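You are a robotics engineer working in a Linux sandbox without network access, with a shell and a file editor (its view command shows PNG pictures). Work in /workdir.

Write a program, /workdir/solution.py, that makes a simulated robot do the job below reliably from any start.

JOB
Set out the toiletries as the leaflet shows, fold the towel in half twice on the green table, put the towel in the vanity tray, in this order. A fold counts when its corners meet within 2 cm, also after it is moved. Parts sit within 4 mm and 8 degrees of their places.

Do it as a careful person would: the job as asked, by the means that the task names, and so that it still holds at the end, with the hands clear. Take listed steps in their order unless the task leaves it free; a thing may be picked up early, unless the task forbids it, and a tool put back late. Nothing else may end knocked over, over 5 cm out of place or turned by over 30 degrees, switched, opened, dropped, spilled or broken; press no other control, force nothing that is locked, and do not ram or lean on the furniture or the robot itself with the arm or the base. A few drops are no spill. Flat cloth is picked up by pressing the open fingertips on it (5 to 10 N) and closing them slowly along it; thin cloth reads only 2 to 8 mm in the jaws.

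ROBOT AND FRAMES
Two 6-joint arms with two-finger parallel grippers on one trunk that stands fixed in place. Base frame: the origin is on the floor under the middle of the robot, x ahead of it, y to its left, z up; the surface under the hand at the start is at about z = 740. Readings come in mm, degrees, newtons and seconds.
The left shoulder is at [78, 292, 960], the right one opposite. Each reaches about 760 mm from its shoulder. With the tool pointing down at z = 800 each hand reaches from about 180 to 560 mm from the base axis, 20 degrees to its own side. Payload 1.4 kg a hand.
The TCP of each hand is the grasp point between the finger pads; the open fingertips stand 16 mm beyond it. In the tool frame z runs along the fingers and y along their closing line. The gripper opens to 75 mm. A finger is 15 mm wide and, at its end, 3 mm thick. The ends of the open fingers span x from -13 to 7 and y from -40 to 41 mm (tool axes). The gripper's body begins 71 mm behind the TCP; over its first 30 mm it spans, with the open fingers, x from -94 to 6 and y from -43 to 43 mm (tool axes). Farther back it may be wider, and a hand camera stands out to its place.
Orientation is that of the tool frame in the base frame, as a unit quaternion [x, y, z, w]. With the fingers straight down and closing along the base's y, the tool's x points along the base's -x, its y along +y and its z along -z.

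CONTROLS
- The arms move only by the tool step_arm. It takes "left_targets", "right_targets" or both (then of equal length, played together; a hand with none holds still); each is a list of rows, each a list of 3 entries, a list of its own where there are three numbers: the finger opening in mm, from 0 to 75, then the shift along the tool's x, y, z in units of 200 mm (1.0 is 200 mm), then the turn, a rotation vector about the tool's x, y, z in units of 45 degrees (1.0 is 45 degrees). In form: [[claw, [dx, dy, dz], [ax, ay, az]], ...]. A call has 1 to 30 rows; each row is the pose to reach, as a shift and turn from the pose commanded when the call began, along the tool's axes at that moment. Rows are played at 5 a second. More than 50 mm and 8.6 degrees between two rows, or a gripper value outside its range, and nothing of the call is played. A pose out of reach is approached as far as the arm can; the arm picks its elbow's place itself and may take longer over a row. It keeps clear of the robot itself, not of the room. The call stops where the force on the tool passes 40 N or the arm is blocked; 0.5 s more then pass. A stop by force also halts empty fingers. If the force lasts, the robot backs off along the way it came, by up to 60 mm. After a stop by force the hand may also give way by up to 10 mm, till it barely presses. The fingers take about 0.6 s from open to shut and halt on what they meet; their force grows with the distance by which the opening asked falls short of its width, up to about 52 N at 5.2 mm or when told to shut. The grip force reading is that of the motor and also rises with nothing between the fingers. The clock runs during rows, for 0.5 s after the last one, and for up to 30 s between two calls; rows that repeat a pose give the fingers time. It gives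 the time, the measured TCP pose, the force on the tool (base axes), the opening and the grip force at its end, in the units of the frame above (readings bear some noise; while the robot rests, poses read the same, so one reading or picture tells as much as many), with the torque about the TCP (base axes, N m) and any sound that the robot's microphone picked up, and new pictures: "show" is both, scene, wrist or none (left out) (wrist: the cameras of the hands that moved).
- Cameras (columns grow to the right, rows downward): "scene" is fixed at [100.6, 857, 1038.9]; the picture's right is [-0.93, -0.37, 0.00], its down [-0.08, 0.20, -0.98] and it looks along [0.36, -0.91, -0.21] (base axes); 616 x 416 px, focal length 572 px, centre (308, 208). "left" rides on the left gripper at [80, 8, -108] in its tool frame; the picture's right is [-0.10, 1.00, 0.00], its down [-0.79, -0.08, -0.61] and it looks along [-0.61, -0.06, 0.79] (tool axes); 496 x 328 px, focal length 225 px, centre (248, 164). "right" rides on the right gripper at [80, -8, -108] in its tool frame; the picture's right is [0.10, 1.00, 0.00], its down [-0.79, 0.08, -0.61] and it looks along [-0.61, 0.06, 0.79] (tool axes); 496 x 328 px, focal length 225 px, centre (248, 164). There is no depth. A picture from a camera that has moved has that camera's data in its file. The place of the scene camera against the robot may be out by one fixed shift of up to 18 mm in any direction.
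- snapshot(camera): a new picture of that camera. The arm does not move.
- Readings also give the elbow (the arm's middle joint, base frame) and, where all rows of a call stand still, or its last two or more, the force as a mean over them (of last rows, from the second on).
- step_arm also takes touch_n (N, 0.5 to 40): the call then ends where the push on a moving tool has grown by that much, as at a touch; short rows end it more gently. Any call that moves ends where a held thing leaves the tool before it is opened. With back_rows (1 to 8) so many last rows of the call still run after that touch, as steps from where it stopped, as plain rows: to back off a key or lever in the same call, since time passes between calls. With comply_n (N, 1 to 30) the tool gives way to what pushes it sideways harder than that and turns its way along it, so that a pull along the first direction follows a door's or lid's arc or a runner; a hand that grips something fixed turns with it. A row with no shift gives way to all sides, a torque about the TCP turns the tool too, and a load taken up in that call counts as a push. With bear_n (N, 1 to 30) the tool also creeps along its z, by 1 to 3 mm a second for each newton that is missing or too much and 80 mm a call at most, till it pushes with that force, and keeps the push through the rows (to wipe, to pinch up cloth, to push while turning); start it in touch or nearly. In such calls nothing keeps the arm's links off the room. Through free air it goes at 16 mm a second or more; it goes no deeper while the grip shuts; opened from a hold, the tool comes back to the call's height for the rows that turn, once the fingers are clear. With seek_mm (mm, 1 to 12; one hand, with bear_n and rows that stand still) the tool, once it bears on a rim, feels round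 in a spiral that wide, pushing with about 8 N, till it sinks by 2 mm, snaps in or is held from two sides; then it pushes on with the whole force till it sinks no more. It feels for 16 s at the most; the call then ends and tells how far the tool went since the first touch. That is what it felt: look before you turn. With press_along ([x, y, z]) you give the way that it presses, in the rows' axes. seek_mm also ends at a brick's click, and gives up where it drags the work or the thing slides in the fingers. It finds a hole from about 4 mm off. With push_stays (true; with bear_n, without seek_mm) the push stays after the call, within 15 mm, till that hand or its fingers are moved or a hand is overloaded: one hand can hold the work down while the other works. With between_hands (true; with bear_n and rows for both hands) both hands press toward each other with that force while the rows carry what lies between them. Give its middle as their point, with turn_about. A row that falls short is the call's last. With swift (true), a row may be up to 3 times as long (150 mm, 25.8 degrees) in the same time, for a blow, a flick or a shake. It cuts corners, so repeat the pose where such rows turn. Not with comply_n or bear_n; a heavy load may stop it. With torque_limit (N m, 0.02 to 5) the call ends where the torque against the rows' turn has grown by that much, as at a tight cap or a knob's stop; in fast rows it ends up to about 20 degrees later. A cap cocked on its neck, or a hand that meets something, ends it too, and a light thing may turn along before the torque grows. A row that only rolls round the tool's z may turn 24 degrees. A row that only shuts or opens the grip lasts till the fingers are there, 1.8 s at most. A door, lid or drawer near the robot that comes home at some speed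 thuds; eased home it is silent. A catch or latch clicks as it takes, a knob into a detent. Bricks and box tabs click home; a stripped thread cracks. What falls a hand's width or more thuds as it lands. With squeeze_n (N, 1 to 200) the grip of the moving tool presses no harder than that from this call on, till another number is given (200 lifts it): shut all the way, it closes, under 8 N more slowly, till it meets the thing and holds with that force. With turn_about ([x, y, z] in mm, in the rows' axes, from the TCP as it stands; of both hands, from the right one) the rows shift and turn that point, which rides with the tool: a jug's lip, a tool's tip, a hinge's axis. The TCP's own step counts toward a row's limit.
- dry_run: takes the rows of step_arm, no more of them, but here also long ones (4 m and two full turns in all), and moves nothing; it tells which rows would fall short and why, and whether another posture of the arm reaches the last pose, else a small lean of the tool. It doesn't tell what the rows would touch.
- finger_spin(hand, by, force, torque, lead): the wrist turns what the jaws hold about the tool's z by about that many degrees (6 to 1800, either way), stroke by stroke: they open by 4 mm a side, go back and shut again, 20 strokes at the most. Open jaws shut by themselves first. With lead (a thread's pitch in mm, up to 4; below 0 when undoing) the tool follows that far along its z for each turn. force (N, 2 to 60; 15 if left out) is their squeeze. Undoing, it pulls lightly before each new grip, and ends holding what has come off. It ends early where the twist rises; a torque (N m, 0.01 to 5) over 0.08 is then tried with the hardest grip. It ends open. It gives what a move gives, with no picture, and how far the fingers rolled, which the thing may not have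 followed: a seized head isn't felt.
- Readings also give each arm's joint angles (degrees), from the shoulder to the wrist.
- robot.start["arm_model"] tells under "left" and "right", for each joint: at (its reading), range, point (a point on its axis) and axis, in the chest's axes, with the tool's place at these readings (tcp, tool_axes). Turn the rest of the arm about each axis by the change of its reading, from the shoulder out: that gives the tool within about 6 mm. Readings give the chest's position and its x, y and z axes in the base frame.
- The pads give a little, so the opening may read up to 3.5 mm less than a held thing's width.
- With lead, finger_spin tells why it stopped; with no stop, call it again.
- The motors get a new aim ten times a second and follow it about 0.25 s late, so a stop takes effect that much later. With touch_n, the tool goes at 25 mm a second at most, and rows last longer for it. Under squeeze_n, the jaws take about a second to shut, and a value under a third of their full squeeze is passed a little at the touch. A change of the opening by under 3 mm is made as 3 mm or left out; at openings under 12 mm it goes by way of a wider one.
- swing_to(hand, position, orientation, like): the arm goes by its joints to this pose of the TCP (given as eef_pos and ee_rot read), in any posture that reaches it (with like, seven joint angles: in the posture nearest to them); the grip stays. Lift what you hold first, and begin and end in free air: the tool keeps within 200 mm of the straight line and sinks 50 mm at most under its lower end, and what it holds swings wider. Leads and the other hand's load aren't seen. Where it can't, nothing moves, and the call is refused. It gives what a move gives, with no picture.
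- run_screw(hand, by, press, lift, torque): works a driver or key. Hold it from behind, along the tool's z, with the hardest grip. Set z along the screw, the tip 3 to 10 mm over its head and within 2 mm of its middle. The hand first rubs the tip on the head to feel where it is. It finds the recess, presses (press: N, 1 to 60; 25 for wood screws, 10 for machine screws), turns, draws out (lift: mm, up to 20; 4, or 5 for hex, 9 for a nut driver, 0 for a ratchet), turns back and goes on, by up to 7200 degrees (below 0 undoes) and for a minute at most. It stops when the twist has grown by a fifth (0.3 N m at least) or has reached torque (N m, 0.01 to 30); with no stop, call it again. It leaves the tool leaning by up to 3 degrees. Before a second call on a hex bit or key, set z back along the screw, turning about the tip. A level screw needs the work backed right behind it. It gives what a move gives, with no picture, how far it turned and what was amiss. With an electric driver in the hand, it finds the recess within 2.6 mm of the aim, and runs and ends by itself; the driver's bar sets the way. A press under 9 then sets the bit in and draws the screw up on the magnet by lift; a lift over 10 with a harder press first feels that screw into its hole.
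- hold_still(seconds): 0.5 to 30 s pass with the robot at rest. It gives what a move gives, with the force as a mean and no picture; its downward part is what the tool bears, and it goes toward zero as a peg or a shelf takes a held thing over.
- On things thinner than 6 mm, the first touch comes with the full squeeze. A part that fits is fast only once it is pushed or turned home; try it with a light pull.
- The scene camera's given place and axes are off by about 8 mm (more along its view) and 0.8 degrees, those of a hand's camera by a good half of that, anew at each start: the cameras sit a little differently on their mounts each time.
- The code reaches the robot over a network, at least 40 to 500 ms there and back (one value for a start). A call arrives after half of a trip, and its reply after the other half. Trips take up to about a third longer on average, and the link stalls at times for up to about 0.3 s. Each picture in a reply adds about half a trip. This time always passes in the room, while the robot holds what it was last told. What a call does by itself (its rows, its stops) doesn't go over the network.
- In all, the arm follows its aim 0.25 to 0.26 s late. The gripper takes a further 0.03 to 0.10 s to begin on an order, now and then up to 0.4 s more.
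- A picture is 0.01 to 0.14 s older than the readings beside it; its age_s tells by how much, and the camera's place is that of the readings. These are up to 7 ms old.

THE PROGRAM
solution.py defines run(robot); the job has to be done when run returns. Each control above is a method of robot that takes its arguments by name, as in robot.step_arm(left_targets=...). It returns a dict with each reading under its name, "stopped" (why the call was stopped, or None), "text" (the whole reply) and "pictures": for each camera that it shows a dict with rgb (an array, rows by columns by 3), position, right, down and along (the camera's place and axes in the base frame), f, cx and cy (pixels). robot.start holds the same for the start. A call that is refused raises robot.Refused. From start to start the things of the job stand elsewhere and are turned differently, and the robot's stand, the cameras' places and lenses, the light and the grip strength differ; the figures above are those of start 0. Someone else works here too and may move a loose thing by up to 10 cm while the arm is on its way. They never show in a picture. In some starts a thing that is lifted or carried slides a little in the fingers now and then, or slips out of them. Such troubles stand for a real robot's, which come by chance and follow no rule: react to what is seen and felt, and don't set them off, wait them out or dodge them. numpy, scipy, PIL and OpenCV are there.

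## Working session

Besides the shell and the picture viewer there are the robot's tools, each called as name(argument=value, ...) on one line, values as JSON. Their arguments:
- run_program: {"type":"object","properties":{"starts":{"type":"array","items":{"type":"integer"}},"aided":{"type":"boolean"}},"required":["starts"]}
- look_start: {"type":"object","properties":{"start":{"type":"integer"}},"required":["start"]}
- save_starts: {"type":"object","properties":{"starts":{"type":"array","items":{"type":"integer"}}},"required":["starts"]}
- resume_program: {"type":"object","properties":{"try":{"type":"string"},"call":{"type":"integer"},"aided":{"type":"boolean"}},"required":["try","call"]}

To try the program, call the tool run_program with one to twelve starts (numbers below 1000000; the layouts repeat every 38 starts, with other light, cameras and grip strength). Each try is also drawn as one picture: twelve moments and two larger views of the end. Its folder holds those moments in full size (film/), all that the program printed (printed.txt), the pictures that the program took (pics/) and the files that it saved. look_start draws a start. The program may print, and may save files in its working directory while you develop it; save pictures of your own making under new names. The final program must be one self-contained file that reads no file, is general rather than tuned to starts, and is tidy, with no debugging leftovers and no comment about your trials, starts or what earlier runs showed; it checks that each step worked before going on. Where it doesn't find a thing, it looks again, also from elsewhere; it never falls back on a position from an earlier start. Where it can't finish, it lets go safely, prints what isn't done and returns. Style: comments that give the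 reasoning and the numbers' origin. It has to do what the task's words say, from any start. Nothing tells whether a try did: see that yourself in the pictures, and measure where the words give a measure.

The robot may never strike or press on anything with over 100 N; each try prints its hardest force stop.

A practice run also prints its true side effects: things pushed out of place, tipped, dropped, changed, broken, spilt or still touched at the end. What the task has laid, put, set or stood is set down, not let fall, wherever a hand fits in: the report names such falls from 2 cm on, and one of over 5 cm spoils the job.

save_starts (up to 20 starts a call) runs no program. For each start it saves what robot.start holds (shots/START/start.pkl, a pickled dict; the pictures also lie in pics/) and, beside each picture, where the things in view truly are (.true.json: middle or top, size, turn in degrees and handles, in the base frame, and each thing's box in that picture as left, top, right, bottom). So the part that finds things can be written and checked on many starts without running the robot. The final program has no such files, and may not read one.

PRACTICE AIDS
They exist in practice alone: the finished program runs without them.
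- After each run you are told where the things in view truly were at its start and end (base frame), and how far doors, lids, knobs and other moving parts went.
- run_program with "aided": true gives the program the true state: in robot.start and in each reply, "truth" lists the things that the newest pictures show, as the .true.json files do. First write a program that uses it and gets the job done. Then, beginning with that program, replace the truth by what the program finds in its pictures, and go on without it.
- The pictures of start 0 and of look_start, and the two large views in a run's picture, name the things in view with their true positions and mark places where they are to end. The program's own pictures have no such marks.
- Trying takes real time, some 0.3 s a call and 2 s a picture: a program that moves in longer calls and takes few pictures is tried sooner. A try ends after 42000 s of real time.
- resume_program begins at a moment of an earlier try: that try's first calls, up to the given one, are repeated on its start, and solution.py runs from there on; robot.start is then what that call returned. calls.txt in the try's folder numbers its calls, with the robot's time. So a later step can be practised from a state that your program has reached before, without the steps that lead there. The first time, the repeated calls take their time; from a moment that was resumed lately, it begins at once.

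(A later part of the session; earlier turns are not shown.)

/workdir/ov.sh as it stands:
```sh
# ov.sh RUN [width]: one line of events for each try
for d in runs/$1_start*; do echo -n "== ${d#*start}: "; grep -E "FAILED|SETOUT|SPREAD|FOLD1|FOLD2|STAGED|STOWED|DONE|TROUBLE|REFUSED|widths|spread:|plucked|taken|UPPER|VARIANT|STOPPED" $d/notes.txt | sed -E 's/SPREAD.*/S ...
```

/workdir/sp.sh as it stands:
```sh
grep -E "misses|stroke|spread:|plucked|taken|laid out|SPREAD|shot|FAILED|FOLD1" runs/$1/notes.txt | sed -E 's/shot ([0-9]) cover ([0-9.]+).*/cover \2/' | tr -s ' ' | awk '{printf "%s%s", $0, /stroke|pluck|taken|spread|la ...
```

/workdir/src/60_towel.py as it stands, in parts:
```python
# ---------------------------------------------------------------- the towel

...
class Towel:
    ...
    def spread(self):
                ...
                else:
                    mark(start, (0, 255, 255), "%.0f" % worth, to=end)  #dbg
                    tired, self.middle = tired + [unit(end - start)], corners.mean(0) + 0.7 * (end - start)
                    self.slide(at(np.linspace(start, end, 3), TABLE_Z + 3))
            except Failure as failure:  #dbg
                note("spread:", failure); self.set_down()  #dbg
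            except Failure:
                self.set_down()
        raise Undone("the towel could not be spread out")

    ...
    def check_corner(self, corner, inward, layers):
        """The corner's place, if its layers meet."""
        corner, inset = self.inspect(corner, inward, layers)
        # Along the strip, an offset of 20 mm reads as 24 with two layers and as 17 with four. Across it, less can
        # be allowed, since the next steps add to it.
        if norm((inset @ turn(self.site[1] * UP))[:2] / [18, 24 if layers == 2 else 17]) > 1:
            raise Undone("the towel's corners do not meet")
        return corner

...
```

```bash
cd /workdir && cat src/dev.py; ls runs/069_start1026 | head -30; ls runs/069_start1026 | wc -l
```

```text
# ======== development only
import pickle as _pickle, time as _time, traceback as _tb, zlib as _zlib
_LOG = []; _NOTES = []; _T = {}
def note(*a):
    s = ' '.join(np.array2string(x, precision=1 if np.abs(x).max(initial=0) > 30 else 2, suppress_small=True, max_line_width=400).replace('\n', '') if isinstance(x, np.ndarray) else ('%.2f' % x if isinstance(x, (float, np.floating)) else str(x)) for x in a)
    _NOTES.append('[%d] %s' % (len(_LOG) - 1, s))
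def truth(name):
    return _T.get(name)
def _keep(r):
    r = dict(r)
    for t in r.get('truth') or []:
        _T[t['name'] + ('_top' if 'top' in t else '')] = t
    r['pictures'] = {k: dict(v, rgb=cv2.imencode('.png', v['rgb'])[1]) for k, v in r.get('pictures', {}).items()}
    return r
class _Logged:
    def __init__(s, robot):
        s._r = robot; s.start = robot.start; s.Refused = robot.Refused; _LOG.append(('start', {}, _keep(robot.start)))
    def __getattr__(s, n):
        def f(**k):
            _snap()
            try: r = getattr(s._r, n)(**k)
            except s.Refused as e:
                _LOG.append((n, k, str(e))); note('REFUSED', n, str(e)); raise
            _LOG.append((n, k, _keep(r)))
            extra = [x + ': ' + str(r[x]) for x in r if not x.startswith(('left_', 'right_', 'chest', 'left joints', 'right joints')) and x not in ('stopped', 'text', 'time_s', 'truth', 'pictures', 'taken')]
            if extra: note('   >>', n, *extra)
            return r
        return f
_run = run
def run(robot):
    t = _time.time(); c = _time.process_time()
    try: _run(_Logged(robot))
    except Exception:
        note(_tb.format_exc()); print(_tb.format_exc()[-300:])
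    note('real', _time.time() - t, 'cpu', _time.process_time() - c)
    _dump_state(); _pickle.dump(_LOG, open('log.pkl', 'wb')); open('notes.txt', 'w').write('\n'.join(_NOTES) + '\n')

def _unpack(r):
    return dict(r, pictures={k: dict(v, rgb=cv2.imdecode(v['rgb'], 1)) for k, v in r['pictures'].items()})
class _Replay:
    class Refused(Exception): pass
    def __init__(s, d): s.L = _pickle.load(open('/workdir/runs/%s/log.pkl' % d, 'rb')); s.i = 0; s.start = _unpack(s.L[0][2])
    def __getattr__(s, n):
        def f(**k):
            s.i += 1; assert s.L[s.i][0] == n
            if isinstance(s.L[s.i][2], str): raise s.Refused(s.L[s.i][2])
            _LOG.append(s.L[s.i]); _keep(dict(s.L[s.i][2], pictures={}))
            return _unpack(s.L[s.i][2])
        return f
def mine(tray, p):
    """true base coordinates -> the program's frame"""
    t = truth('vanity tray_top')
    return tray.to_room((np.array(p) - at(t['top'], 0)) @ turn((t['yaw'] + 90) * UP) + [0, 34, 0])
_KEPT = {}; _SNAPS = {}
def keep(**k): _KEPT.update(k)
def _snap():
    import copy
    if 'body' in _KEPT: _SNAPS[len(_LOG) - 1] = [copy.deepcopy(a.__dict__) for a in _KEPT['body'].arms]
def _dump_state():
    _snap()
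    _pickle.dump((_SNAPS, {k: (type(v).__name__, {a: b for a, b in v.__dict__.items() if isinstance(b, (np.ndarray, float, int, str, bool, np.floating))}) for k, v in _KEPT.items() if k != 'body'}), open('state.pkl', 'wb'))
def resume(robot, d, call):
    """body and kept objects as they were after that call of that try"""
    snaps, objs = _pickle.load(open('/workdir/runs/%s/state.pkl' % d, 'rb'))
    L = _pickle.load(open('/workdir/runs/%s/log.pkl' % d, 'rb'))
    del _LOG[:]; _T.clear()
    for e in L[:call + 1]:
        _LOG.append(e if len(_LOG) == 0 or isinstance(e[2], str) else (e[0], e[1], dict(e[2], pictures={})))
        if not isinstance(e[2], str): _keep(dict(e[2], pictures={}))
    body = Body.__new__(Body); body.robot = robot; body.arms = []
    for s in snaps[call]:
        a = Arm.__new__(Arm); a.__dict__.update(s); a.read(robot.start); body.arms.append(a)
    body.left, body.right = body.arms
    out = {}
    for k, (c, s) in objs.items():
        o = globals()[c].__new__(globals()[c]); o.__dict__.update(s); out[k] = o
    keep(body=body, **out)
    return body, out
def ortho(views, cells, z=745.):
    ims = []
    for v in views:
        m = v.project(at(cells, z)).astype(np.float32)
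        ims.append(cv2.remap(v.rgb * v.free[..., None], m, None, cv2.INTER_LINEAR))
    ims = np.array(ims); w = (ims[..., 1:2] > 5) * ims[..., 1:2] ** 2
    return (ims * w).sum(0) / (w.sum(0) + 1e-6)
def corners_true(tray):
    t = truth('towel')
    return mine(tray, t['own_corners']) if t and truth('vanity tray_top') else np.zeros((0, 3))
_SHOTS = []
def shot(room, o):
    """picture of the work area in the tray's frame, 2 mm a pixel"""
    cells = room.tray.to_room(at(grid(np.arange(300, -300, -2.), np.arange(880, -100, -2.)), 745.))
    im = np.clip(ortho(o.views, cells) * [0.83, 1, 0.85], 0, 255).astype(np.uint8)
    cs = cv2.findContours((o.chart.read(o.mask, cells) > .5).astype(np.uint8), cv2.RETR_LIST, cv2.CHAIN_APPROX_NONE)[0]
    for c in cs: im[c[::4, 0, 1], c[::4, 0, 0]] = (0, 0, 255)
    _SHOTS.append([len(_LOG) - 1, im, room.tray])
    C = corners_true(room.tray)
    for i, c in enumerate(C): mark(c, (255, 0, 0), '%d:%d' % (i, c[2] - 740))
    cv2.putText(im, '%d %.2f' % (len(_LOG) - 1, o.cover), (4, 14), 0, 0.5, (255, 255, 0))
    note('shot', len(o.views), 'cover', o.cover, C.round(), truth('towel') and truth('towel')['lies_open'])
    _save_shot()
def _px(p):
    o = _SHOTS[-1][2].to_own(at(p, 0.)); return (int(round((880 - o[1]) / 2)), int(round((300 - o[0]) / 2)))
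def _save_shot(): cv2.imwrite('shot%04d.png' % _SHOTS[-1][0], _SHOTS[-1][1][..., ::-1])
def mark(p, colour=(255, 255, 0), text='', to=None):
    if not _SHOTS: return
    im = _SHOTS[-1][1]; cv2.circle(im, _px(p), 2, colour, -1)
    if to is not None: cv2.line(im, _px(p), _px(to), colour, 1)
    if text: cv2.putText(im, text, (_px(p)[0] + 3, _px(p)[1] - 3), 0, 0.35, colour)
    _save_shot()
def prepare(robot):
    body = Body(robot); keep(body=body)
    tray, views = calibrate(body)
    room = Room(body, tray, views); keep(tray=tray, room=room)
    room.park(body.right)
    return room
def resume_room(robot, d, call):
    body, K = resume(robot, d, call); room = K['room']; room.body = body; room.tray = K['tray']; room.things = {}
    for (kind, name), seat in zip([(Bottle, "lotion"), (Bottle, "mouthwash"), (Bottle, "bath gel"), (Carton, "dental kit"), (Soap, "soap")], SEATS):
        room.things[name] = kind(name, seat).balls(room.tray.to_room(seat), room.tray.axes)
    room.chart = Chart([-400, -850], [1300, 1300], 5.0)
    return room
def st(room, tag, *cams):
    for c in cams or ('scene',): room.body.robot.snapshot(camera=c)
    L = room.body.left; t = truth('towel')
    note(tag, corners_true(room.tray).round(), t['lies_open'], t['top_z'], 'gap', L.opening, 'tips', L.pose()[0] + L.pose()[1] @ PINCH)
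    return corners_true(room.tray)
_NAMES = {'lotion': 'lotion bottle', 'mouthwash': 'mouthwash bottle', 'bath gel': 'bath gel bottle', 'dental kit': 'dental kit', 'soap': 'wrapped soap'}
def off_truth(tray, item, foot, axes):
    """centre minus true centre, yaw minus true yaw, true tilt"""
    t = truth(_NAMES[item.name])
    if not t or not truth('vanity tray_top'): return np.zeros(0)
    return np.r_[foot + item.height / 2 * axes[:, 2] - mine(tray, t['centre']), 0 if item.round else wrap(bearing(axes[:, 1]) - t['yaw'], 180), t['tilt']].round(1)

def tw(T, tag, *cams):
    """true corners in the site's frame; a packet's corners against its first, in its own axes"""
    for c in cams: T.body.robot.snapshot(camera=c)
    C = corners_true(T.room.tray)
    if not len(C): return note(tag)
    own = lambda p: (p - T.site[0]) @ turn(T.site[1] * UP)
    tips = [own(a.pose()[0] + a.pose()[1] @ PINCH).round().astype(int).tolist() for a in T.body.arms if a.gap == 0 and a.opening > 0.5]
    D = norm((C[:, None] - C)[..., :2])[np.triu_indices(4, 1)]
    P = own(C)
    if D.max() < 80: P[1:] -= P[0]; D = D[[D.argmax()]]
    note(tag, str(P.round().astype(int).tolist()).replace(' ', ''), 'tips' * bool(tips), str(tips or '').replace(' ', ''), 'D', D[D < 80].round().astype(int).tolist())
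def setup(robot, d, call):
    room = resume_room(robot, d, call)
    T = Towel(room); keep(towel=T)
    return T
def pk(T, tag, *cams):
    """packet: centre, axis bearing, corners against the lowest in its own axes"""
    for c in cams: T.body.robot.snapshot(camera=c)
    t = truth('towel'); tray = T.room.tray
    if not t or not truth('vanity tray_top'): return note(tag)
    C, Q, M = corners_true(tray), mine(tray, t['corners']), mine(tray, t['centre'])
    i = norm((Q - C.mean(0))[:, :2]).argmin(); Q = np.roll(Q, -i, 0)
    a, b = Q[0] - Q[1] + Q[3] - Q[2], Q[0] - Q[3] + Q[1] - Q[2]
    if norm(a) < norm(b): a, b = b, a
    P = (C - C[0]) @ turn(bearing(a) * UP)
    note(tag, 'mid', tray.to_own(M)[:2].round(), 'axis %d %d' % (bearing(a), bearing(b)), 'size %d %d' % (norm(a) / 2, norm(b) / 2), 'top', t['top_z'], 'z0 %d' % (C[0, 2] - 740), str(P[1:].round().astype(int).tolist()).replace(' ', ''), 'D %d' % norm((C[:, None] - C)[..., :2]).max())
    return M, bearing(a)
calls.txt
film
film.png
log.pkl
notes.txt
pics
printed.txt
shot0357.png
shot0375.png
shot0395.png
shot0411.png
shot0430.png
shot0448.png
shot0466.png
shot0508.png
shot0540.png
shot0551.png
shot0557.png
shot0585.png
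shot0601.png
shot0616.png
shot0629.png
shot0645.png
shot0657.png
shot0669.png
shot0684.png
shot0700.png
shot0712.png
shot0724.png
shot0739.png
139
```

```bash
cd /workdir && for d in runs/0[4-6]*_start*; do if [ -f $d/notes.txt ] && grep -q "FAILED" $d/notes.txt; then echo -n "${d#runs/}: "; grep -E "FAILED|FOLD2|STOWED|DONE|UPPER|Stopped" $d/notes.txt | sed -E 's/(FOLD1|FOLD2) .* D/\1/; s/(STAGED|STOWED) .* D/\1/; s/the towel.s //; s/the towel //; s/\((left|right) hand\): the held thing left the tool/slip/; s/could not be spread out/nospread/; s/corners do not meet/corners/; s/ +/ /g' | tr '\n' ' ' | cut -c1-330; fi; done | tail -60
```

```text
042_start21: [374] FAILED is not in the fingers [479] FAILED is not in the fingers 
042_start25: [327] FAILED is not in the fingers [897] FOLD2 [12] [953] STOWED 11 
042_start30: [431] FAILED stopped in row 16 slip; the commanded pose is now the measured one 
042_start31: [1019] FAILED stopped in row 6 slip; the commanded pose is now the measured one 
042_start33: [754] FAILED stopped in row 15 slip; the commanded pose is now the measured one [1059] FOLD2 [36] [1116] STOWED 36 
043_start0: [533] FAILED 0 is not in the fingers [627] FOLD2 [22] [692] STOWED 20 [699] DONE 
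043_start1: [394] FAILED 1 corners [1096] FAILED 0 nospread [1210] FAILED 1 corners [1876] FAILED 0 nospread 
043_start19: [385] FAILED 1 the first fold is askew [670] FAILED 1 corners [1006] FAILED 0 the right arm did not get to its goal 
043_start21: [389] FAILED 0 stopped in row 13 slip; the commanded pose is now the measured one [839] FAILED 0 the left arm did not get to its goal [841] FAILED 0 the right arm did not get to its goal [1458] FAILED 0 nospread [2093] FAILED 0 nospread [2753] FOLD2 [17] [2821] STOWED 13 [2828] DONE 
043_start34: [320] FAILED 0 a part of is out of reach [415] FAILED 1 corners [989] FAILED 1 corners [1628] FAILED 1 the first fold is askew [2259] FOLD2 [11] [2311] FAILED 2 the left arm did not get to its goal [2322] STOWED 11 [2329] DONE 
043_start6: [347] FAILED 0 the left arm did not get to its goal [448] FOLD2 [13] [514] STOWED 12 [521] DONE 
044_start0: [341] UPPER 1.50 [371] FAILED edge is not where it should be [993] UPPER 2.00 [1041] UPPER 1.50 [1166] FOLD2 [11] [1233] STOWED 12 
044_start10: [353] UPPER 1.50 [403] UPPER 1.00 [487] UPPER 2.00 [532] UPPER 1.50 [634] UPPER 1.00 [664] FAILED edge is not where it should be [748] FOLD2 [16] [814] STOWED 10 
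044_start11: [452] UPPER 1.50 [482] FAILED edge is not where it should be [1188] FAILED nospread 
044_start19: [398] FAILED stopped in row 9 (left hand): the force on the tool passed its limit at 40 N (the readings are from after the stop); the commanded pose is now the measured one [474] UPPER 1.50 [624] FAILED is not in the fingers [750] UPPER 2.00 [771] FAILED a part of is out of reach [925] UPPER 1.50 [997] FOLD2 [10] [1061] STOWED 8
044_start21: [361] UPPER 1.00 [391] FAILED edge is not where it should be 
044_start3: [346] UPPER 2.00 [382] UPPER 1.00 [1024] FAILED nospread 
044_start34: [539] UPPER 1.50 [587] UPPER 1.00 [617] FAILED edge is not where it should be [1231] FAILED nospread 
044_start35: [445] UPPER 2.00 [490] UPPER 1.50 [523] UPPER 2.00 [544] FAILED is not in the fingers [556] UPPER 1.50 [581] UPPER 2.00 [606] UPPER 1.00 [1262] FAILED nospread 
044_start7: [451] FAILED stopped in row 10 slip; the commanded pose is now the measured one [1102] FAILED nospread 
044_start8: [359] UPPER 1.00 [404] UPPER 2.00 [436] UPPER 1.00 [471] UPPER 1.50 [915] UPPER 1.50 [963] UPPER 1.00 [1056] FAILED 1 corners [1066] UPPER 1.00 [1101] UPPER 1.50 [1117] UPPER 2.00 
044_start9: [455] UPPER 2.00 [513] UPPER 1.50 [572] FAILED stopped in row 14 slip; the commanded pose is now the measured one [848] UPPER 2.00 [947] UPPER 1.50 [980] FAILED edge is not where it should be [1063] FOLD2 [15] [1126] STOWED 14 
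045_start1: [379] FAILED 0 edge is not where it should be [420] FAILED 0 edge is not where it should be [462] FAILED 0 edge is not where it should be [550] FOLD2 [17] [618] STOWED 14 [625] DONE 
045_start10: [415] FAILED 0 stopped in row 7 slip; the commanded pose is now the measured one [498] FAILED 0 corners are not where they should be [593] FOLD2 [22] [661] STOWED 15 [668] DONE 
045_start12: [394] FAILED 0 is not in the fingers [477] FAILED 1 edge is not where it should be [490] FAILED 1 edge is not where it should be [511] FAILED 1 edge is not where it should be [524] FAILED 1 edge is not where it should be [545] FAILED 1 edge is not where it should be [558] FAILED 1 edge is not where it should be [571] FAILED 1 ed
045_start19: [474] FAILED 1 corners [486] UPPER [558] FOLD2 [9] [620] STOWED 8 [627] DONE 
045_start21: [419] FOLD2 [14] [430] FAILED 2 the second fold is askew [1054] FAILED 0 nospread [1346] FOLD2 [18] [1413] STOWED 14 [1420] DONE 
045_start37: [498] FAILED 0 stopped in row 11 slip; the commanded pose is now the measured one [709] FOLD2 [14] [771] STOWED 8 [778] DONE 
045_start9: [852] FAILED 1 edge is not where it should be [868] FAILED 1 edge is not where it should be [884] FAILED 1 edge is not where it should be [900] FAILED 1 edge is not where it should be [916] FAILED 1 edge is not where it should be [932] FAILED 1 edge is not where it should be [948] FAILED 1 edge is not where it should be [964] FA
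046_start128: [395] FAILED 0 is not in the fingers [971] FOLD2 [13] [1053] STOWED 12 [1061] DONE 
046_start138: [344] FAILED 0 is not in the fingers [422] FOLD2 [14] [496] STOWED 14 [503] DONE 
047_start148: [1009] FAILED 0 nospread [1679] FAILED 0 nospread [2350] FAILED 0 nospread [2597] FOLD2 [23] [2670] STOWED 27 [2677] DONE 
048_start153: [512] FAILED 1 the first fold is askew [518] UPPER [548] FAILED 0 edge is not where it should be [566] UPPER [648] FOLD2 [15] [739] STOWED 12 [746] DONE 
048_start156: [334] FAILED 0 is not in the fingers [430] FOLD2 [17] [513] STOWED 11 [520] DONE 
049_start172: [344] FAILED 0 is not in the fingers [453] FOLD2 [19] [533] STOWED 14 [540] DONE 
049_start173: [429] FOLD2 [22] [443] FAILED 2 corners [1018] FAILED 0 nospread [1580] FAILED 0 nospread [1702] FOLD2 [18] [1774] STOWED 20 [1781] DONE 
069_start1026: [532] FOLD2 [14] [543] FAILED 2 corners [1177] FAILED 0 nospread [1809] FAILED 0 nospread [2394] FOLD2 [21] [2465] STOWED 14 [2472] DONE 
069_start1045: [417] FAILED 0 stopped in row 8 slip; the commanded pose is now the measured one [1062] FAILED 0 nospread [1294] FOLD2 [17] [1363] STOWED 12 [1370] DONE 
```

```bash
cd /workdir && bash sp.sh 069_start1045 150 | sed -n 8,75p; cat mont.py; cat shots.py
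```

```text
[398] SPREAD [[-12.2 516.3 745.5] [274.3 244.4 745.5]]
[417] FAILED 0 stopped in row 8 (left hand): the held thing left the tool; the commanded pose is now the measured one
[421] laid out [[28,4,8],[205,-189,3],[-19,-204,13],[79,-78,17]] tips [[-13,-179,27]] D []
[435] cover 0.41 misses [[ 37.4 196.5] [198.4 15.8]] plain [130.9 147.6] 1 tired 0 stroke [188.1 28.1 77.3 0. 0. 0. 340. ] lack 191.76
[451] cover 0.44 misses [[164.4 72.9] [ 22.8 173. ]] plain [ 10.8 162.5] 1 tired 1 stroke [123.9 90.5 76.1 0. 0. -9.7 140. ] lack 165.19
[467] cover 0.50 misses [[ 9.1 200.6] [ 89.8 6.4]] plain [170.2 247.5] 1 tired 0 stroke [ 87.3 147.5 11.1 0.7 52.5 26. 220. ] lack 187.61
[486] cover 0.69 misses [[ 7. 8.5] [155.2 34.7]] plain [397.7 30. ] 1 tired 0 stroke [ 28.1 11.6 15.9 0. 0. 8.2 120. ] lack 144.01
[501] cover 0.75 misses [[ 6.4 4.7] [149.4 26.1]] plain [403.9 142.9] 1 tired 0 stroke [ 40.1 19.8 18.2 0. 0. -8.6 120. ] lack 124.55
[516] cover 0.76 misses [[ 2.1 3.7] [150. 36.9]] plain [404.3 132.1] 1 tired 1 stroke [30. 10.9 8.4 0. 0. -8.7 60. ] lack 123.75
[531] cover 0.78 misses [[ 5.4 6.9] [147.5 11.3]] plain [405.3 165.2] 1 tired 0 stroke [10. 7.02 4.24 0. 0. -2.94 20. ] lack 125.02
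[546] cover 0.77 misses [[ 5.6 13.4] [141.5 9. ]] plain [363.8 168.3] 1 tired 1 stroke [ 9.21 2.54 3.37 0. 0. 0. 20. ] lack 124.07
[561] cover 0.78 misses [[ 4.9 9.9] [144.3 8.4]] plain [400.1 168.5] 1 tired 2 stroke [ 14.5 1.2 5. 0. 0. 9.2 140. ] lack 128.02
[576] cover 0.78 misses [[ 4.2 3.2] [146.7 10.8]] plain [400.3 165.2] 0 tired 3 stroke [ 14.9 316.8 259.9 0. 1.6 9.7 140. ] lack 126.52
[592] cover 0.78 misses [[ 9.7 3.2] [148.2 22.6]] plain [394.6 146.7] 0 tired 4 stroke [ 11.1 269. 253.2 0. 0. 3.2 40. ] lack 129.59
[607] cover 0.78 misses [[ 6. 8.9] [145.6 4.1]] plain [399.7 178.9] 0 tired 5 stroke [ 0.5 265.8 251.9 0. 0. 5.9 40. ] lack 130.32
[622] cover 0.79 misses [[ 7.8 6.5] [147. 3.6]] plain [393.1 179.4] 0 tired 6 stroke [ 2. 257.4 250. 0. 0. 1.6 20. ] lack 129.12
[637] cover 0.80 misses [[ 8.9 7.1] [147.4 3.2]] plain [396.6 180.3] 0 tired 7 stroke [ 2. 257.6 252.5 0. 0. 5.8 40. ] lack 128.84
[652] cover 0.80 misses [[ 6.2 2.7] [146.9 6.8]] plain [402.2 175.3] 0 tired 8 stroke [ 3.3 251.2 249.5 0. 0. -3.3 40. ] lack 121.57
[668] cover 0.80 misses [[ 6.4 10.2] [144.6 2. ]] plain [393.2 183. ] 0 tired 9 stroke [ 4. 248.8 251.1 0. 0. 1.5 20. ] lack 125.85
[684] cover 0.80 misses [[ 8.4 2.7] [150.7 3.3]] plain [401.5 178.5] 0 tired 10 stroke [ 2.4 247.8 246.9 0. 0. 3.1 20. ] lack 129.20
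[699] cover 0.81 misses [[ 3.5 7.4] [146.3 3.3]] plain [402.3 178.2] 0 tired 0 stroke [ 14. 127.5 12.1 0. 16.8 -9.2 140. ] lack 125.22
[715] cover 0.81 misses [[ 5.3 2. ] [144.8 6.7]] plain [412.7 174.4] 1 tired 1 stroke [ 43.2 7.1 14.2 0. 3.7 -8.6 120. ] lack 124.38
[730] cover 0.81 misses [[ 2.4 2.4] [143.8 15.8]] plain [403.5 155.3] 1 tired 2 stroke [ 27.4 6.2 9.1 0. 0. 13.6 240. ] lack 123.62
[756] cover 0.88 misses [[ 1.8 2.1] [141. 9.8]] plain [405.1 169.3] 1 tired 0 stroke [16.1 30.1 33.9 7.5 0. -0. 60. ] lack 96.24
[771] cover 0.81 misses [[ 0.6 2.7] [145.6 14. ]] plain [411.3 159.3] 1 tired 1 stroke [ 45.4 16.4 7.4 1.2 48.1 -24.1 200. ] lack 128.27
[786] cover 0.80 misses [[ 1.6 3.5] [145.7 15.5]] plain [393.5 156.3] 1 tired 2 stroke [ 27.9 3.1 8.6 0. 0. 24.7 220. ] lack 121.66
[802] cover 0.88 misses [[ 5.3 2.1] [140.7 12.6]] plain [399.5 161.4] 0 tired 3 stroke [ 4.5 316.3 310.1 13.3 0. 0. 60. ] lack 86.54
[817] cover 0.82 misses [[ 2.3 3. ] [143.9 15. ]] plain [405.4 155.8] 0 tired 4 stroke [ 2.9 308.5 250.2 0. 0. -0. 140. ] lack 121.24
[832] cover 0.81 misses [[ 5.5 3.9] [141. 7.8]] plain [397.3 171.3] 0 tired 5 stroke [ 1.1 261.6 248.2 0. 0. -0. 40. ] lack 121.82
[848] cover 0.81 misses [[ 6. 2.5] [145. 4.9]] plain [397. 176.6] 0 tired 6 stroke [ 1.9 252.8 249.1 0. 0. -1.7 20. ] lack 125.34
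[865] cover 0.81 misses [[ 6.6 8.3] [141.9 2.8]] plain [397.8 179.8] 0 tired 7 stroke [ 0. 252.5 247. 0. 0. 5.7 40. ] lack 122.22
[880] cover 0.81 misses [[ 5.6 4.6] [142.6 1.6]] plain [403.8 182.1] 0 tired 8 stroke [ 1.9 247.7 248.5 0. 0. 2.9 20. ] lack 121.89
[896] cover 0.81 misses [[ 5.7 5. ] [141.6 0.2]] plain [404.1 184.9] 0 tired 9 stroke [ 0. 247.6 246.1 0. 0. 2.9 20. ] lack 118.73
[918] cover 0.81 misses [[ 4.6 6.1] [143.2 1.7]] plain [402.6 183.6] 0 tired 10 stroke [ 1.9 247.6 248.4 0. 0. -1.7 20. ] lack 119.59
[934] cover 0.82 misses [[ 4.6 4.9] [143.5 1.7]] plain [403.1 182.8] 0 tired 11 stroke [ 0. 247.5 246.5 0. 0. 3.1 20. ] lack 121.52
[949] cover 0.82 misses [[ 2.4 5. ] [144.1 6.8]] plain [395.9 172.1] 0 tired 12 stroke [ 1.9 246.8 247.9 0. 0. 2.9 20. ] lack 121.59
[957] plucked [[43,160,14],[279,-102,4],[65,-279,3],[-14,84,16]] tips [[48,136,5]] D []
[964] laid out [[11,128,3],[312,161,4],[134,5,43],[180,147,3]] tips [[5,122,16]] D []
[974] cover 0.36 misses [[179.2 192.9] [ 75.1 2.2]] plain [ 30. 301.6] 1 tired 0 stroke [171.1 241.5 141.9 1. 46.3 -0. 340. ] lack 185.65
[989] cover 0.47 misses [[168.1 53.8] [ 4.9 105.1]] plain [ 30. 214.6] 0 tired 0 stroke [171.5 160.2 97. 8.3 0. 12.6 200. ] lack 161.82
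[1001] cover 0.53 misses [[201. 22. ] [ 10. 28.1]] plain [ 30. 331.] 1 tired 0 stroke [ 96.2 129. 101.3 0. 0. -20.9 180. ] lack 175.21
[1013] cover 0.55 misses [[ 8.6 13.9] [204.6 22.7]] plain [368.4 145.3] 1 tired 1 stroke [ 94.2 54.1 62.2 2.4 0. 21.7 180. ] lack 181.20
[1025] cover 0.53 misses [[206.7 20.7] [ 13.8 14.9]] plain [ 30. 349.7] 1 tired 2 stroke [ 52.6 37. 34.4 0. 0. 0. 200. ] lack 185.23
[1041] cover 0.79 misses [[ 90.5 3.4] [ 6. 111.6]] plain [277.7 177.2] 0 tired 0 stroke [ 55.5 135.2 56.2 6.6 33.7 -26.3 220. ] lack 100.01
[1057] cover 0.69 misses [[ 14.7 65. ] [164.9 4. ]] plain [289.2 197.8] 1 tired 1 stroke [ 61.1 38.8 38.8 0. 0. -15.7 120. ] lack 157.40
[1062] FAILED 0 the towel could not be spread out
[1073] cover 0.81 misses [[ 31.2 6.9] [126.2 5.9]] plain [362. 202.5] 1 tired 0 stroke [ 11.9 66.5 9.5 0.4 46.1 -26. 220. ] lack 111.79
[1088] cover 0.93 misses [[16.7 1.5] [81.7 1.3]] plain [342.4 239.2] 1 tired 0 stroke [ 40.9 13.3 13. 0. 0. -7.1 100. ] lack 66.20
[1103] cover 1.00 misses [[ 0.4 3. ] [41.6 5.7]] plain [400. 331.1] 1 tired 0 stroke [ 6. 7.6 6. 0. 0. 4.7 60. ] lack 33.97
[1121] cover 1.09 misses [[ 1.2 5.2] [35.4 8.4]] plain [396.9 332. ] 1 tired 0 stroke [ 0. 6.36 9.39 1.04 0. 0. 20. ] lack 19.69
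[1141] cover 1.07 misses [[ 1. 6.9] [36.8 1.3]] plain [403.9 342.8] 1 tired 1 stroke [ 0. 3.54 5.4 0.48 0. 0. 20. ] lack 20.60
[1160] cover 1.08 misses [[ 2. 7.7] [35.9 4.5]] plain [402.3 346. ] 1 tired 2 stroke [ 0.14 1.65 2.58 0.27 0. 0. 20. ] lack 18.44
[1180] cover 1.08 misses [[ 2.6 4.6] [37.3 4.2]] plain [398.6 332. ] 1 tired 3 stroke [ 0. 14.56 20.12 1.36 0. -1.72 20. ] lack 17.51
[1192] taken [[112,268,3],[247,-102,4],[1,-177,15],[-69,156,3]] tips [[-93,123,8],[0,-155,9]] D []
[1199] laid out [[240,169,7],[237,-211,37],[-16,-218,28],[-33,156,3]] tips [[-20,95,19],[-17,-195,24]] D []
[1217] cover 0.98 misses [[55. 4.2] [ 5.8 4.2]] plain [325.4 380.5] 1 tired 0 stroke [10.4 43.9 9.1 0.4 20.6 6.1 80. ] lack 48.99
[1232] cover 1.02 misses [[5.14 2.38] [6.15 2.45]] plain [401.1 389.3] 1 tired 0 stroke [ 0. 9.17 5.39 0. 0. 1.73 20. ] lack 0.00
[1232] SPREAD [[124.7 611.9 745.5] [266.3 243.2 745.5]]
[1260] FOLD1 [[-5,189,3],[16,-205,3],[0,-187,11],[-1,198,13]] D [9, 24]
[1270] cover 0.53 cover 0.25 cover 0.25 cover 0.24 cover 0.25 
import sys
from PIL import Image, ImageDraw
def mont(files,out,cols=3,scale=1.0):
    ims=[Image.open(f).convert('RGB') for f in files]
    w=int(max(i.width for i in ims)*scale);h=int(max(i.height for i in ims)*scale)
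    rows=(len(ims)+cols-1)//cols
    M=Image.new('RGB',(w*cols,h*rows))
    for k,(i,f) in enumerate(zip(ims,files)):
        i=i.resize((int(i.width*scale),int(i.height*scale)),Image.LANCZOS)
        ImageDraw.Draw(i).text((2,2),f[-40:],fill=(255,255,0))
        M.paste(i,((k%cols)*w,(k//cols)*h))
    M.save(out)
if __name__=='__main__':
    mont(sys.argv[4:],sys.argv[1],int(sys.argv[2]),float(sys.argv[3]))
"""shots.py cols scale pattern... : montage of the towel shots"""
import sys,glob,cv2,numpy as np
cols,scale=int(sys.argv[1]),float(sys.argv[2]); rows=[]
for pat in sys.argv[3:]:
    pat,*rng=pat.split(':'); lo,hi=(int(rng[0]),int(rng[1])) if rng else (0,10**6)
    for d in sorted(glob.glob('/workdir/runs/'+pat)):
        ims=[cv2.resize(cv2.imread(f),None,fx=scale,fy=scale,interpolation=cv2.INTER_AREA) for f in sorted(glob.glob(d+'/shot*.png')) if lo<=int(f[-8:-4])<=hi]
        if not ims: continue
        cv2.putText(ims[0],d.split('/')[-1],(4,32),0,0.5,(255,255,255))
        ims+=[ims[0]*0]*(-len(ims)%cols)
        rows+=[np.hstack(ims[i:i+cols]) for i in range(0,len(ims),cols)]
cv2.imwrite('/workdir/v/a.png',np.vstack(rows)); print(np.vstack(rows).shape)
```

```bash
cd /workdir && python3 shots.py 4 0.8 069_start1045:430:625 069_start1026:580:800
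```

```text
(1920, 1568, 3)
```

View /workdir/v/a.png

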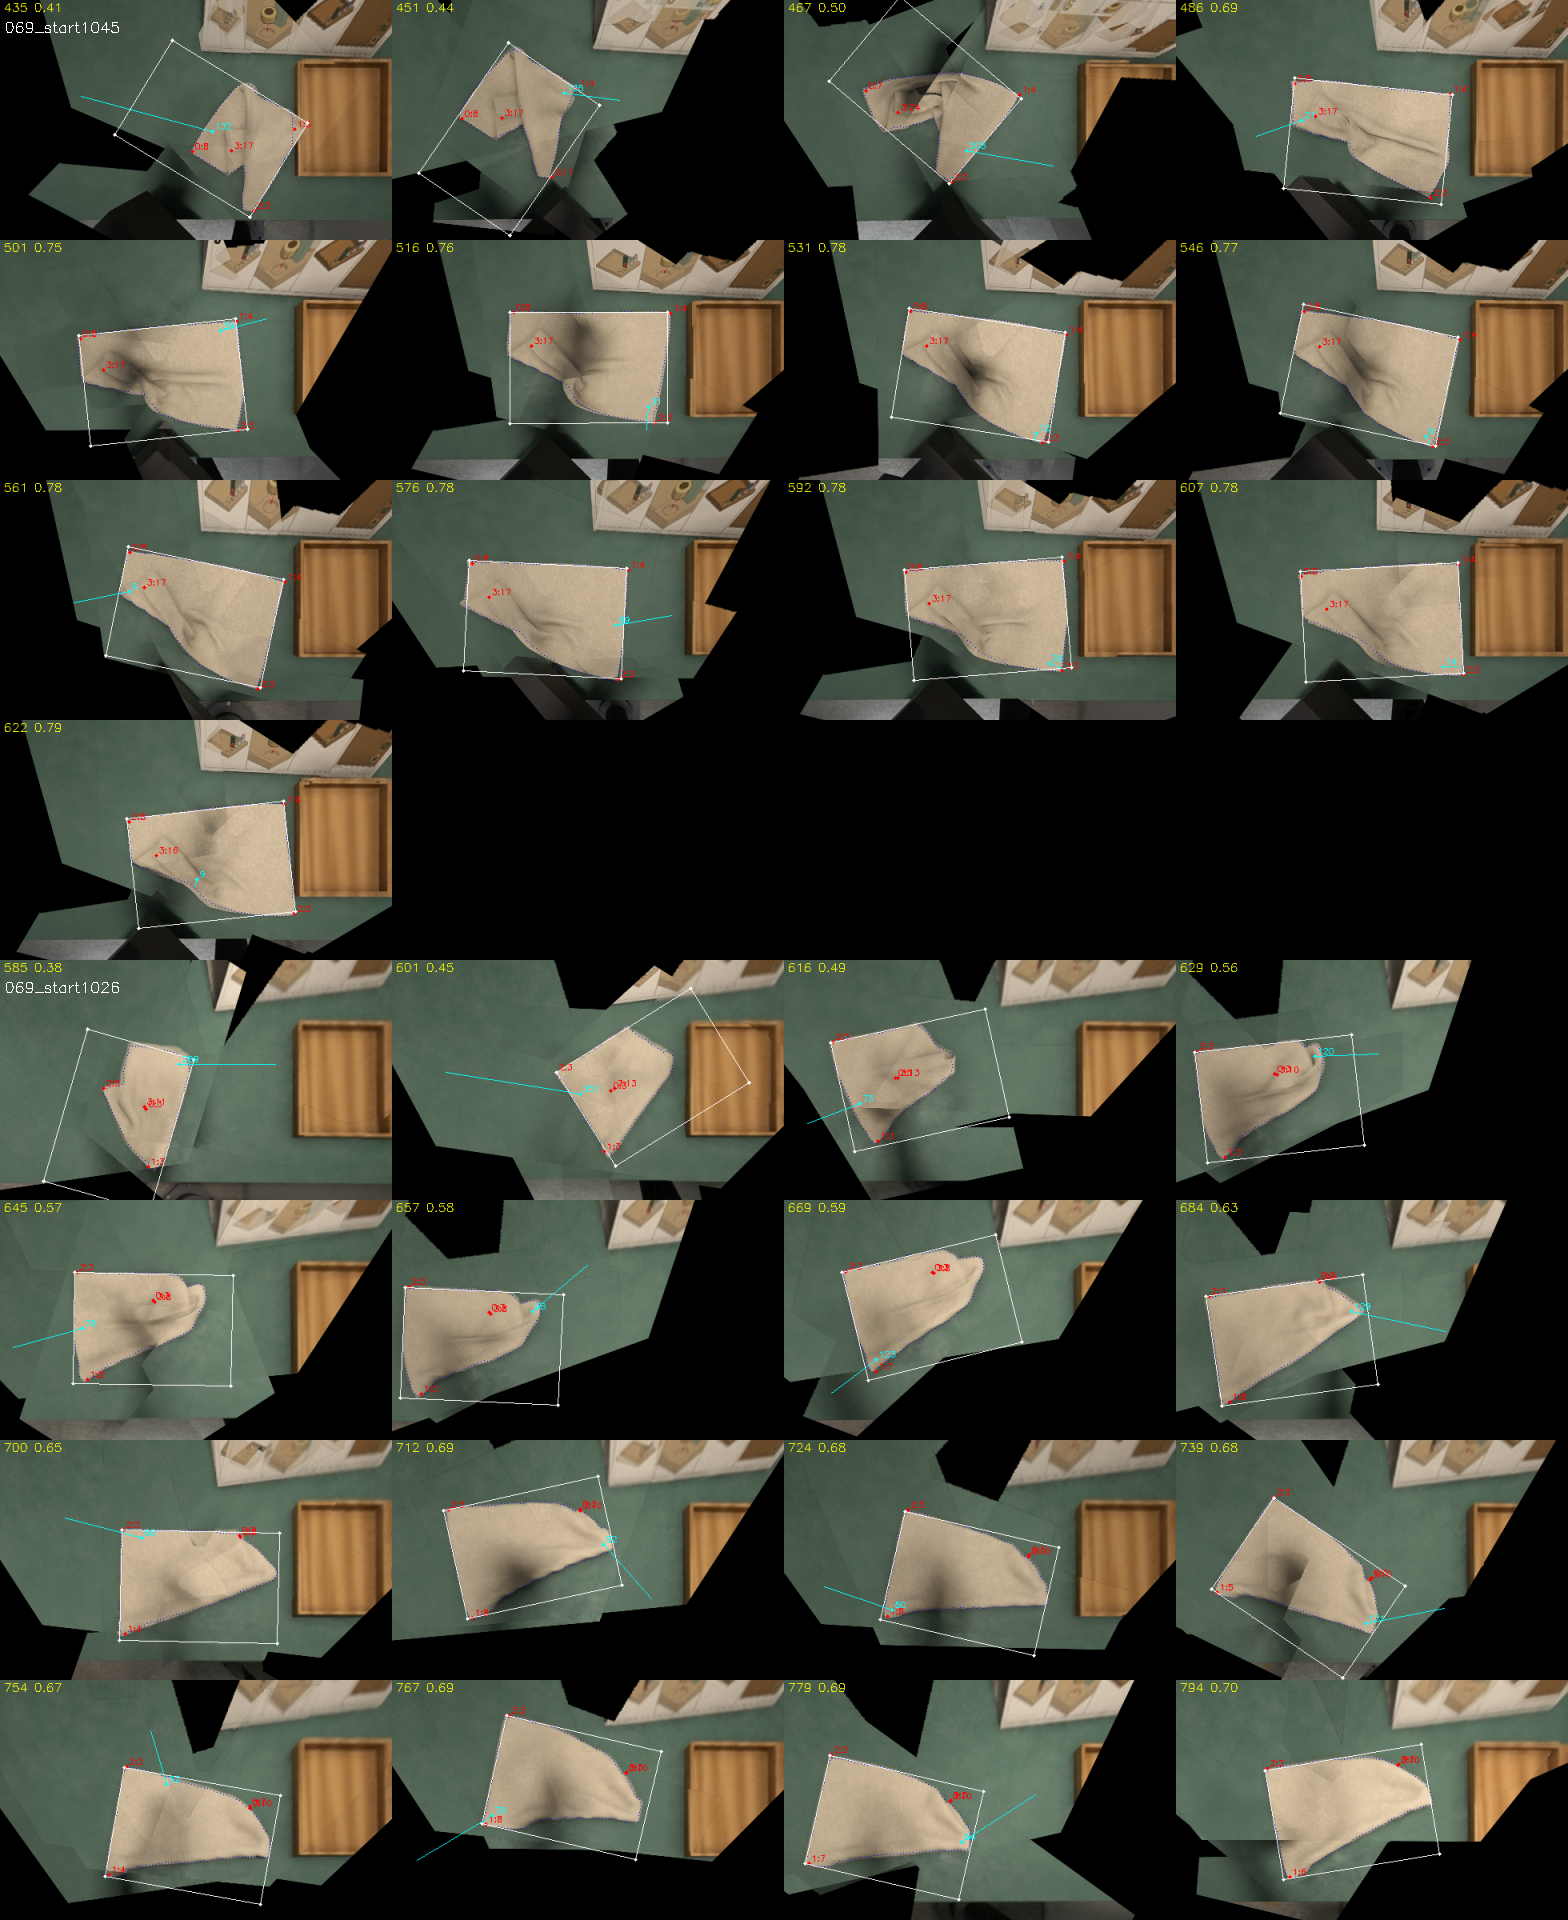

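```bash
cd /workdir && cat rp.py; cat st0.py; cat rw0.py; cat exp/e31.py; cat build.py; cat ed.py; ls exp
```

```text
"""offline helpers: load the sources and replay a logged try"""
import glob,pickle,sys,numpy as np,cv2
from PIL import Image
np.set_printoptions(linewidth=200,suppress=True,precision=2)
for _f in sorted(glob.glob('/workdir/src/[0-9]*.py')): exec(compile(open(_f).read(),_f,'exec'))
if 'run' not in globals(): run=None
exec(open('/workdir/src/dev.py').read())
NOTES=_NOTES
class End(BaseException): pass
def unpack(r):
    return dict(r,pictures={k:dict(v,rgb=cv2.imdecode(v['rgb'],1)) for k,v in r['pictures'].items()})
import functools
@functools.lru_cache(1)
def load(d): return pickle.load(open(glob.glob(f'/workdir/runs/{d}/log.pkl')[0],'rb'))
class Replay:
    class Refused(Exception): pass
    def __init__(s,d,stop=None): s.L=load(d); s.i=0; s.start=unpack(s.L[0][2]); s.stop=stop or len(s.L)
    def __getattr__(s,n):
        def f(**k):
            s.i+=1
            if s.i>=min(len(s.L),s.stop+1) or s.L[s.i][0]!=n: raise End(f'{s.i} {n}')
            r=s.L[s.i][2]
            if isinstance(r,str): raise s.Refused(r)
            return unpack(r)
        return f
def sheet(ims,out='v/a.png',cols=4,scale=1):
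    ims=[cv2.resize(np.ascontiguousarray(i),None,fx=scale,fy=scale,interpolation=cv2.INTER_CUBIC if scale>1 else cv2.INTER_AREA) for i in ims]
    h=max(i.shape[0] for i in ims);w=max(i.shape[1] for i in ims)
    M=np.zeros((h*-(-len(ims)//cols),w*min(cols,len(ims)),3),np.uint8)
    for k,i in enumerate(ims): M[k//cols*h:k//cols*h+i.shape[0],k%cols*w:k%cols*w+i.shape[1]]=i
    Image.fromarray(M).save('/workdir/'+out)
def label(im,t):
    im=np.ascontiguousarray(im).copy(); cv2.putText(im,str(t),(4,14),0,0.5,(255,255,0)); return im
def pics(d,lo=0,hi=10**9,cam=None):
    return [label(p['rgb'],f'{i} {c}') for i,(n,k,r) in enumerate(load(d)) if lo<=i<=hi and not isinstance(r,str) for c,p in unpack(r)['pictures'].items() if cam in(None,c)]
def views_of(d,lo=0,hi=10**9,cam=None):
    """{call: View} rebuilt from the state snapshots"""
    snaps,objs=pickle.load(open(f'/workdir/runs/{d}/state.pkl','rb')); out={}
    for i,(n,k,r) in enumerate(load(d)):
        if not lo<=i<=hi or isinstance(r,str) or i not in snaps: continue
        for c,p in unpack(r)['pictures'].items():
            if c=='scene' or cam not in(None,c): continue
            a=Arm.__new__(Arm); a.__dict__.update(snaps[i-1 if i-1 in snaps else i][c=='right']); a.errors=snaps[max(snaps)][c=='right']['errors']; out[i]=View(a,p); out[i].raw=p['rgb']
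    return out
def tray_of(d):
    t=Tray(0,0,0); t.__dict__.update(pickle.load(open(f'/workdir/runs/{d}/state.pkl','rb'))[1]['tray'][1]); return t
def truth_at(d,call):
    _T.clear()
    for n,k,r in load(d)[:call+1]:
        if not isinstance(r,str): _keep(dict(r,pictures={}))
def room_of(d):
    room=Room.__new__(Room); room.__dict__.update(pickle.load(open(f'/workdir/runs/{d}/state.pkl','rb'))[1]['room'][1]); room.tray=tray_of(d); room.chart=Chart([-400, -850], [1300, 1300], 5.0); room.things={}
    snaps=pickle.load(open(f'/workdir/runs/{d}/state.pkl','rb'))[0]
    body=Body.__new__(Body); body.arms=[]
    for s in snaps[max(snaps)]:
        a=Arm.__new__(Arm); a.__dict__.update(s); body.arms.append(a)
    body.left,body.right=body.arms; room.body=body
    return room
def crops(d,lo,hi=10**9,cols=5,scale=1,box=(60,330,150,450)):
    out=[]
    for i,(n,k,r) in enumerate(load(d)):
        if lo<=i<=hi and not isinstance(r,str):
            for c,p in unpack(r)['pictures'].items():
                out.append(label(cv2.resize(p['rgb'][box[0]:box[1],box[2]:box[3]],(260,220)) if c=='scene' else p['rgb'][:220,118:378],f'{i} {c}'))
    sheet(out,cols=cols,scale=scale)
def shots(d,lo=0,hi=10**9,cols=8,scale=0.42,step=1):
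    fs=[f for f in sorted(glob.glob(f'/workdir/runs/{d}/shot*.png')) if lo<=int(f[-8:-4])<=hi][::step]
    sheet([cv2.imread(f)[...,::-1] for f in fs],cols=cols,scale=scale); print(len(fs))
from rp import *
import time
V=views_of('012_start0',127,170); K=sorted(V)
def sweep(views,cells,zs,s1=0.6,s2=2.5,win=3):
    T=[]
    for v in views:
        l=np.log(v.light+4).astype(np.float32)
        t=cv2.GaussianBlur(l,(0,0),s1)-cv2.GaussianBlur(l,(0,0),s2)
        t=t/np.sqrt(cv2.GaussianBlur(t*t,(0,0),3)+1e-5)
        T.append(np.dstack([t*v.free,v.free]).astype(np.float32))
    S=[]
    for z in zs:
        w=np.array([cv2.remap(t,v.project(at(cells,z)).astype(np.float32),None,cv2.INTER_LINEAR) for v,t in zip(views,T)])
        t,f=w[...,0],w[...,1]
        n=f.sum(0)
        num=t.sum(0)**2-(t*t).sum(0); den=(n-1)*(t*t).sum(0)
        S.append(cv2.GaussianBlur(num,(0,0),win)/(cv2.GaussianBlur(den,(0,0),win)+0.3))
    return np.array(S)
cells=grid(np.arange(580,280,-2.),np.arange(780,260,-2.))
zs=np.arange(730,800,1.5)
ims=[]
for ks in (K[:8],K[8:],K[:8:2]):
    t=time.time();S=sweep([V[k] for k in ks],cells,zs); print(time.time()-t)
    H=zs[S.argmax(0)]
    ims+=[cv2.applyColorMap(np.clip((H-730)*5,0,255).astype(np.uint8),cv2.COLORMAP_TURBO)[...,::-1],np.dstack([np.clip(S.max(0)*255,0,255).astype(np.uint8)]*3)]
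    o=np.array([np.dstack([V[k].sample(V[k].raw[...,c]*V[k].free,at(cells,H)) for c in range(3)]) for k in ks]).max(0)
    ims.append(o.astype(np.uint8))
    print(H[80,::8])
sheet(ims,cols=3,scale=2.2)
from rp import *
import time
for d in sys.argv[1:]:
    room=room_of(d); T=Towel(room); T.site=T.choose_site(); print(d,T.site)
    for span in (355,300,265):
        ends=T.site[0]+np.outer([.5,-.5],span*heading(T.site[1]+90))
        hold=T.two_handed(ends); t=time.time()
        print(span,T.can_take(ends),T.runway(hold) is not None,round(time.time()-t,1))
        for side in (0,-50,-100):
          out=[]
          for forth in range(330,160,-20):
            steps = [(0, HANG + 18), (-60, HANG - 26), (10 - HANG, 45), (-25 - HANG, 14), (-70 - HANG, 36)]
            st=over(T.site[0]+side*heading(T.site[1]+90),T.site[1],*(np.array(steps)+[forth,0]))
            s=''
            for x in st:
                k=0
                for i,a in enumerate(hold.places):
                    try: hold.pose(a,*x)
                    except Failure: k+=1+i
                s+='.LRB'[k]
            out.append('%d:%s'%(forth,s))
          print('  ',side,*out)
def run(robot):
    self = T = setup(robot, '067_start1007', 410)
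    for arm in self.body.arms: self.body.grip(arm, arm.gap)
    T.room.tray.filled = list(SEATS)
    T.middle = mine(self.room.tray, truth('towel')['centre'])
    T.first_fold()
"""build.py [exp file] | build.py final"""
import sys,glob
arg=sys.argv[1] if len(sys.argv)>1 else None
src=''.join(open(f).read() for f in sorted(glob.glob('/workdir/src/[0-9]*.py')))
if arg=='final':
    src=''.join(l for l in src.splitlines(True) if not l.rstrip().endswith('#dbg')).rstrip()+'\n'
else:
    if arg: src+=open(arg).read()
    src+=open('/workdir/src/dev.py').read()
compile(src,'solution.py','exec')
open('/workdir/solution.py','w').write(src)
def sub(f,*pairs):
    f='/workdir/'+f; s=open(f).read()
    for a,b in zip(pairs[::2],pairs[1::2]):
        assert s.count(a)==1,(s.count(a),a)
        s=s.replace(a,b)
    open(f,'w').write(s)
def between(f,a,b,new):
    f='/workdir/'+f; s=open(f).read(); assert s.count(a)==1,(s.count(a),a); i=s.index(a); j=s.index(b,i) if b else len(s)
    open(f,'w').write(s[:i]+new+s[j:])
e1.py
e10.py
e11.py
e12.py
e13.py
e14.py
e15.py
e16.py
e17.py
e18.py
e19.py
e2.py
e20.py
e21.py
e22.py
e23.py
e24.py
e25.py
e26.py
e27.py
e28.py
e29.py
e3.py
e30.txt
e31.py
e4.py
e5.py
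e6.py
e7.py
e8.py
e9.py
final_065.txt
lib.txt
lib2.txt
src_064
tmp.py
towel_old.txt
towel_v2.txt
towel_v3.txt
towel_v4.txt
towel_v5.txt
towel_v6.txt
towel_v7.txt
towel_v8.txt
towel_v9.txt
```

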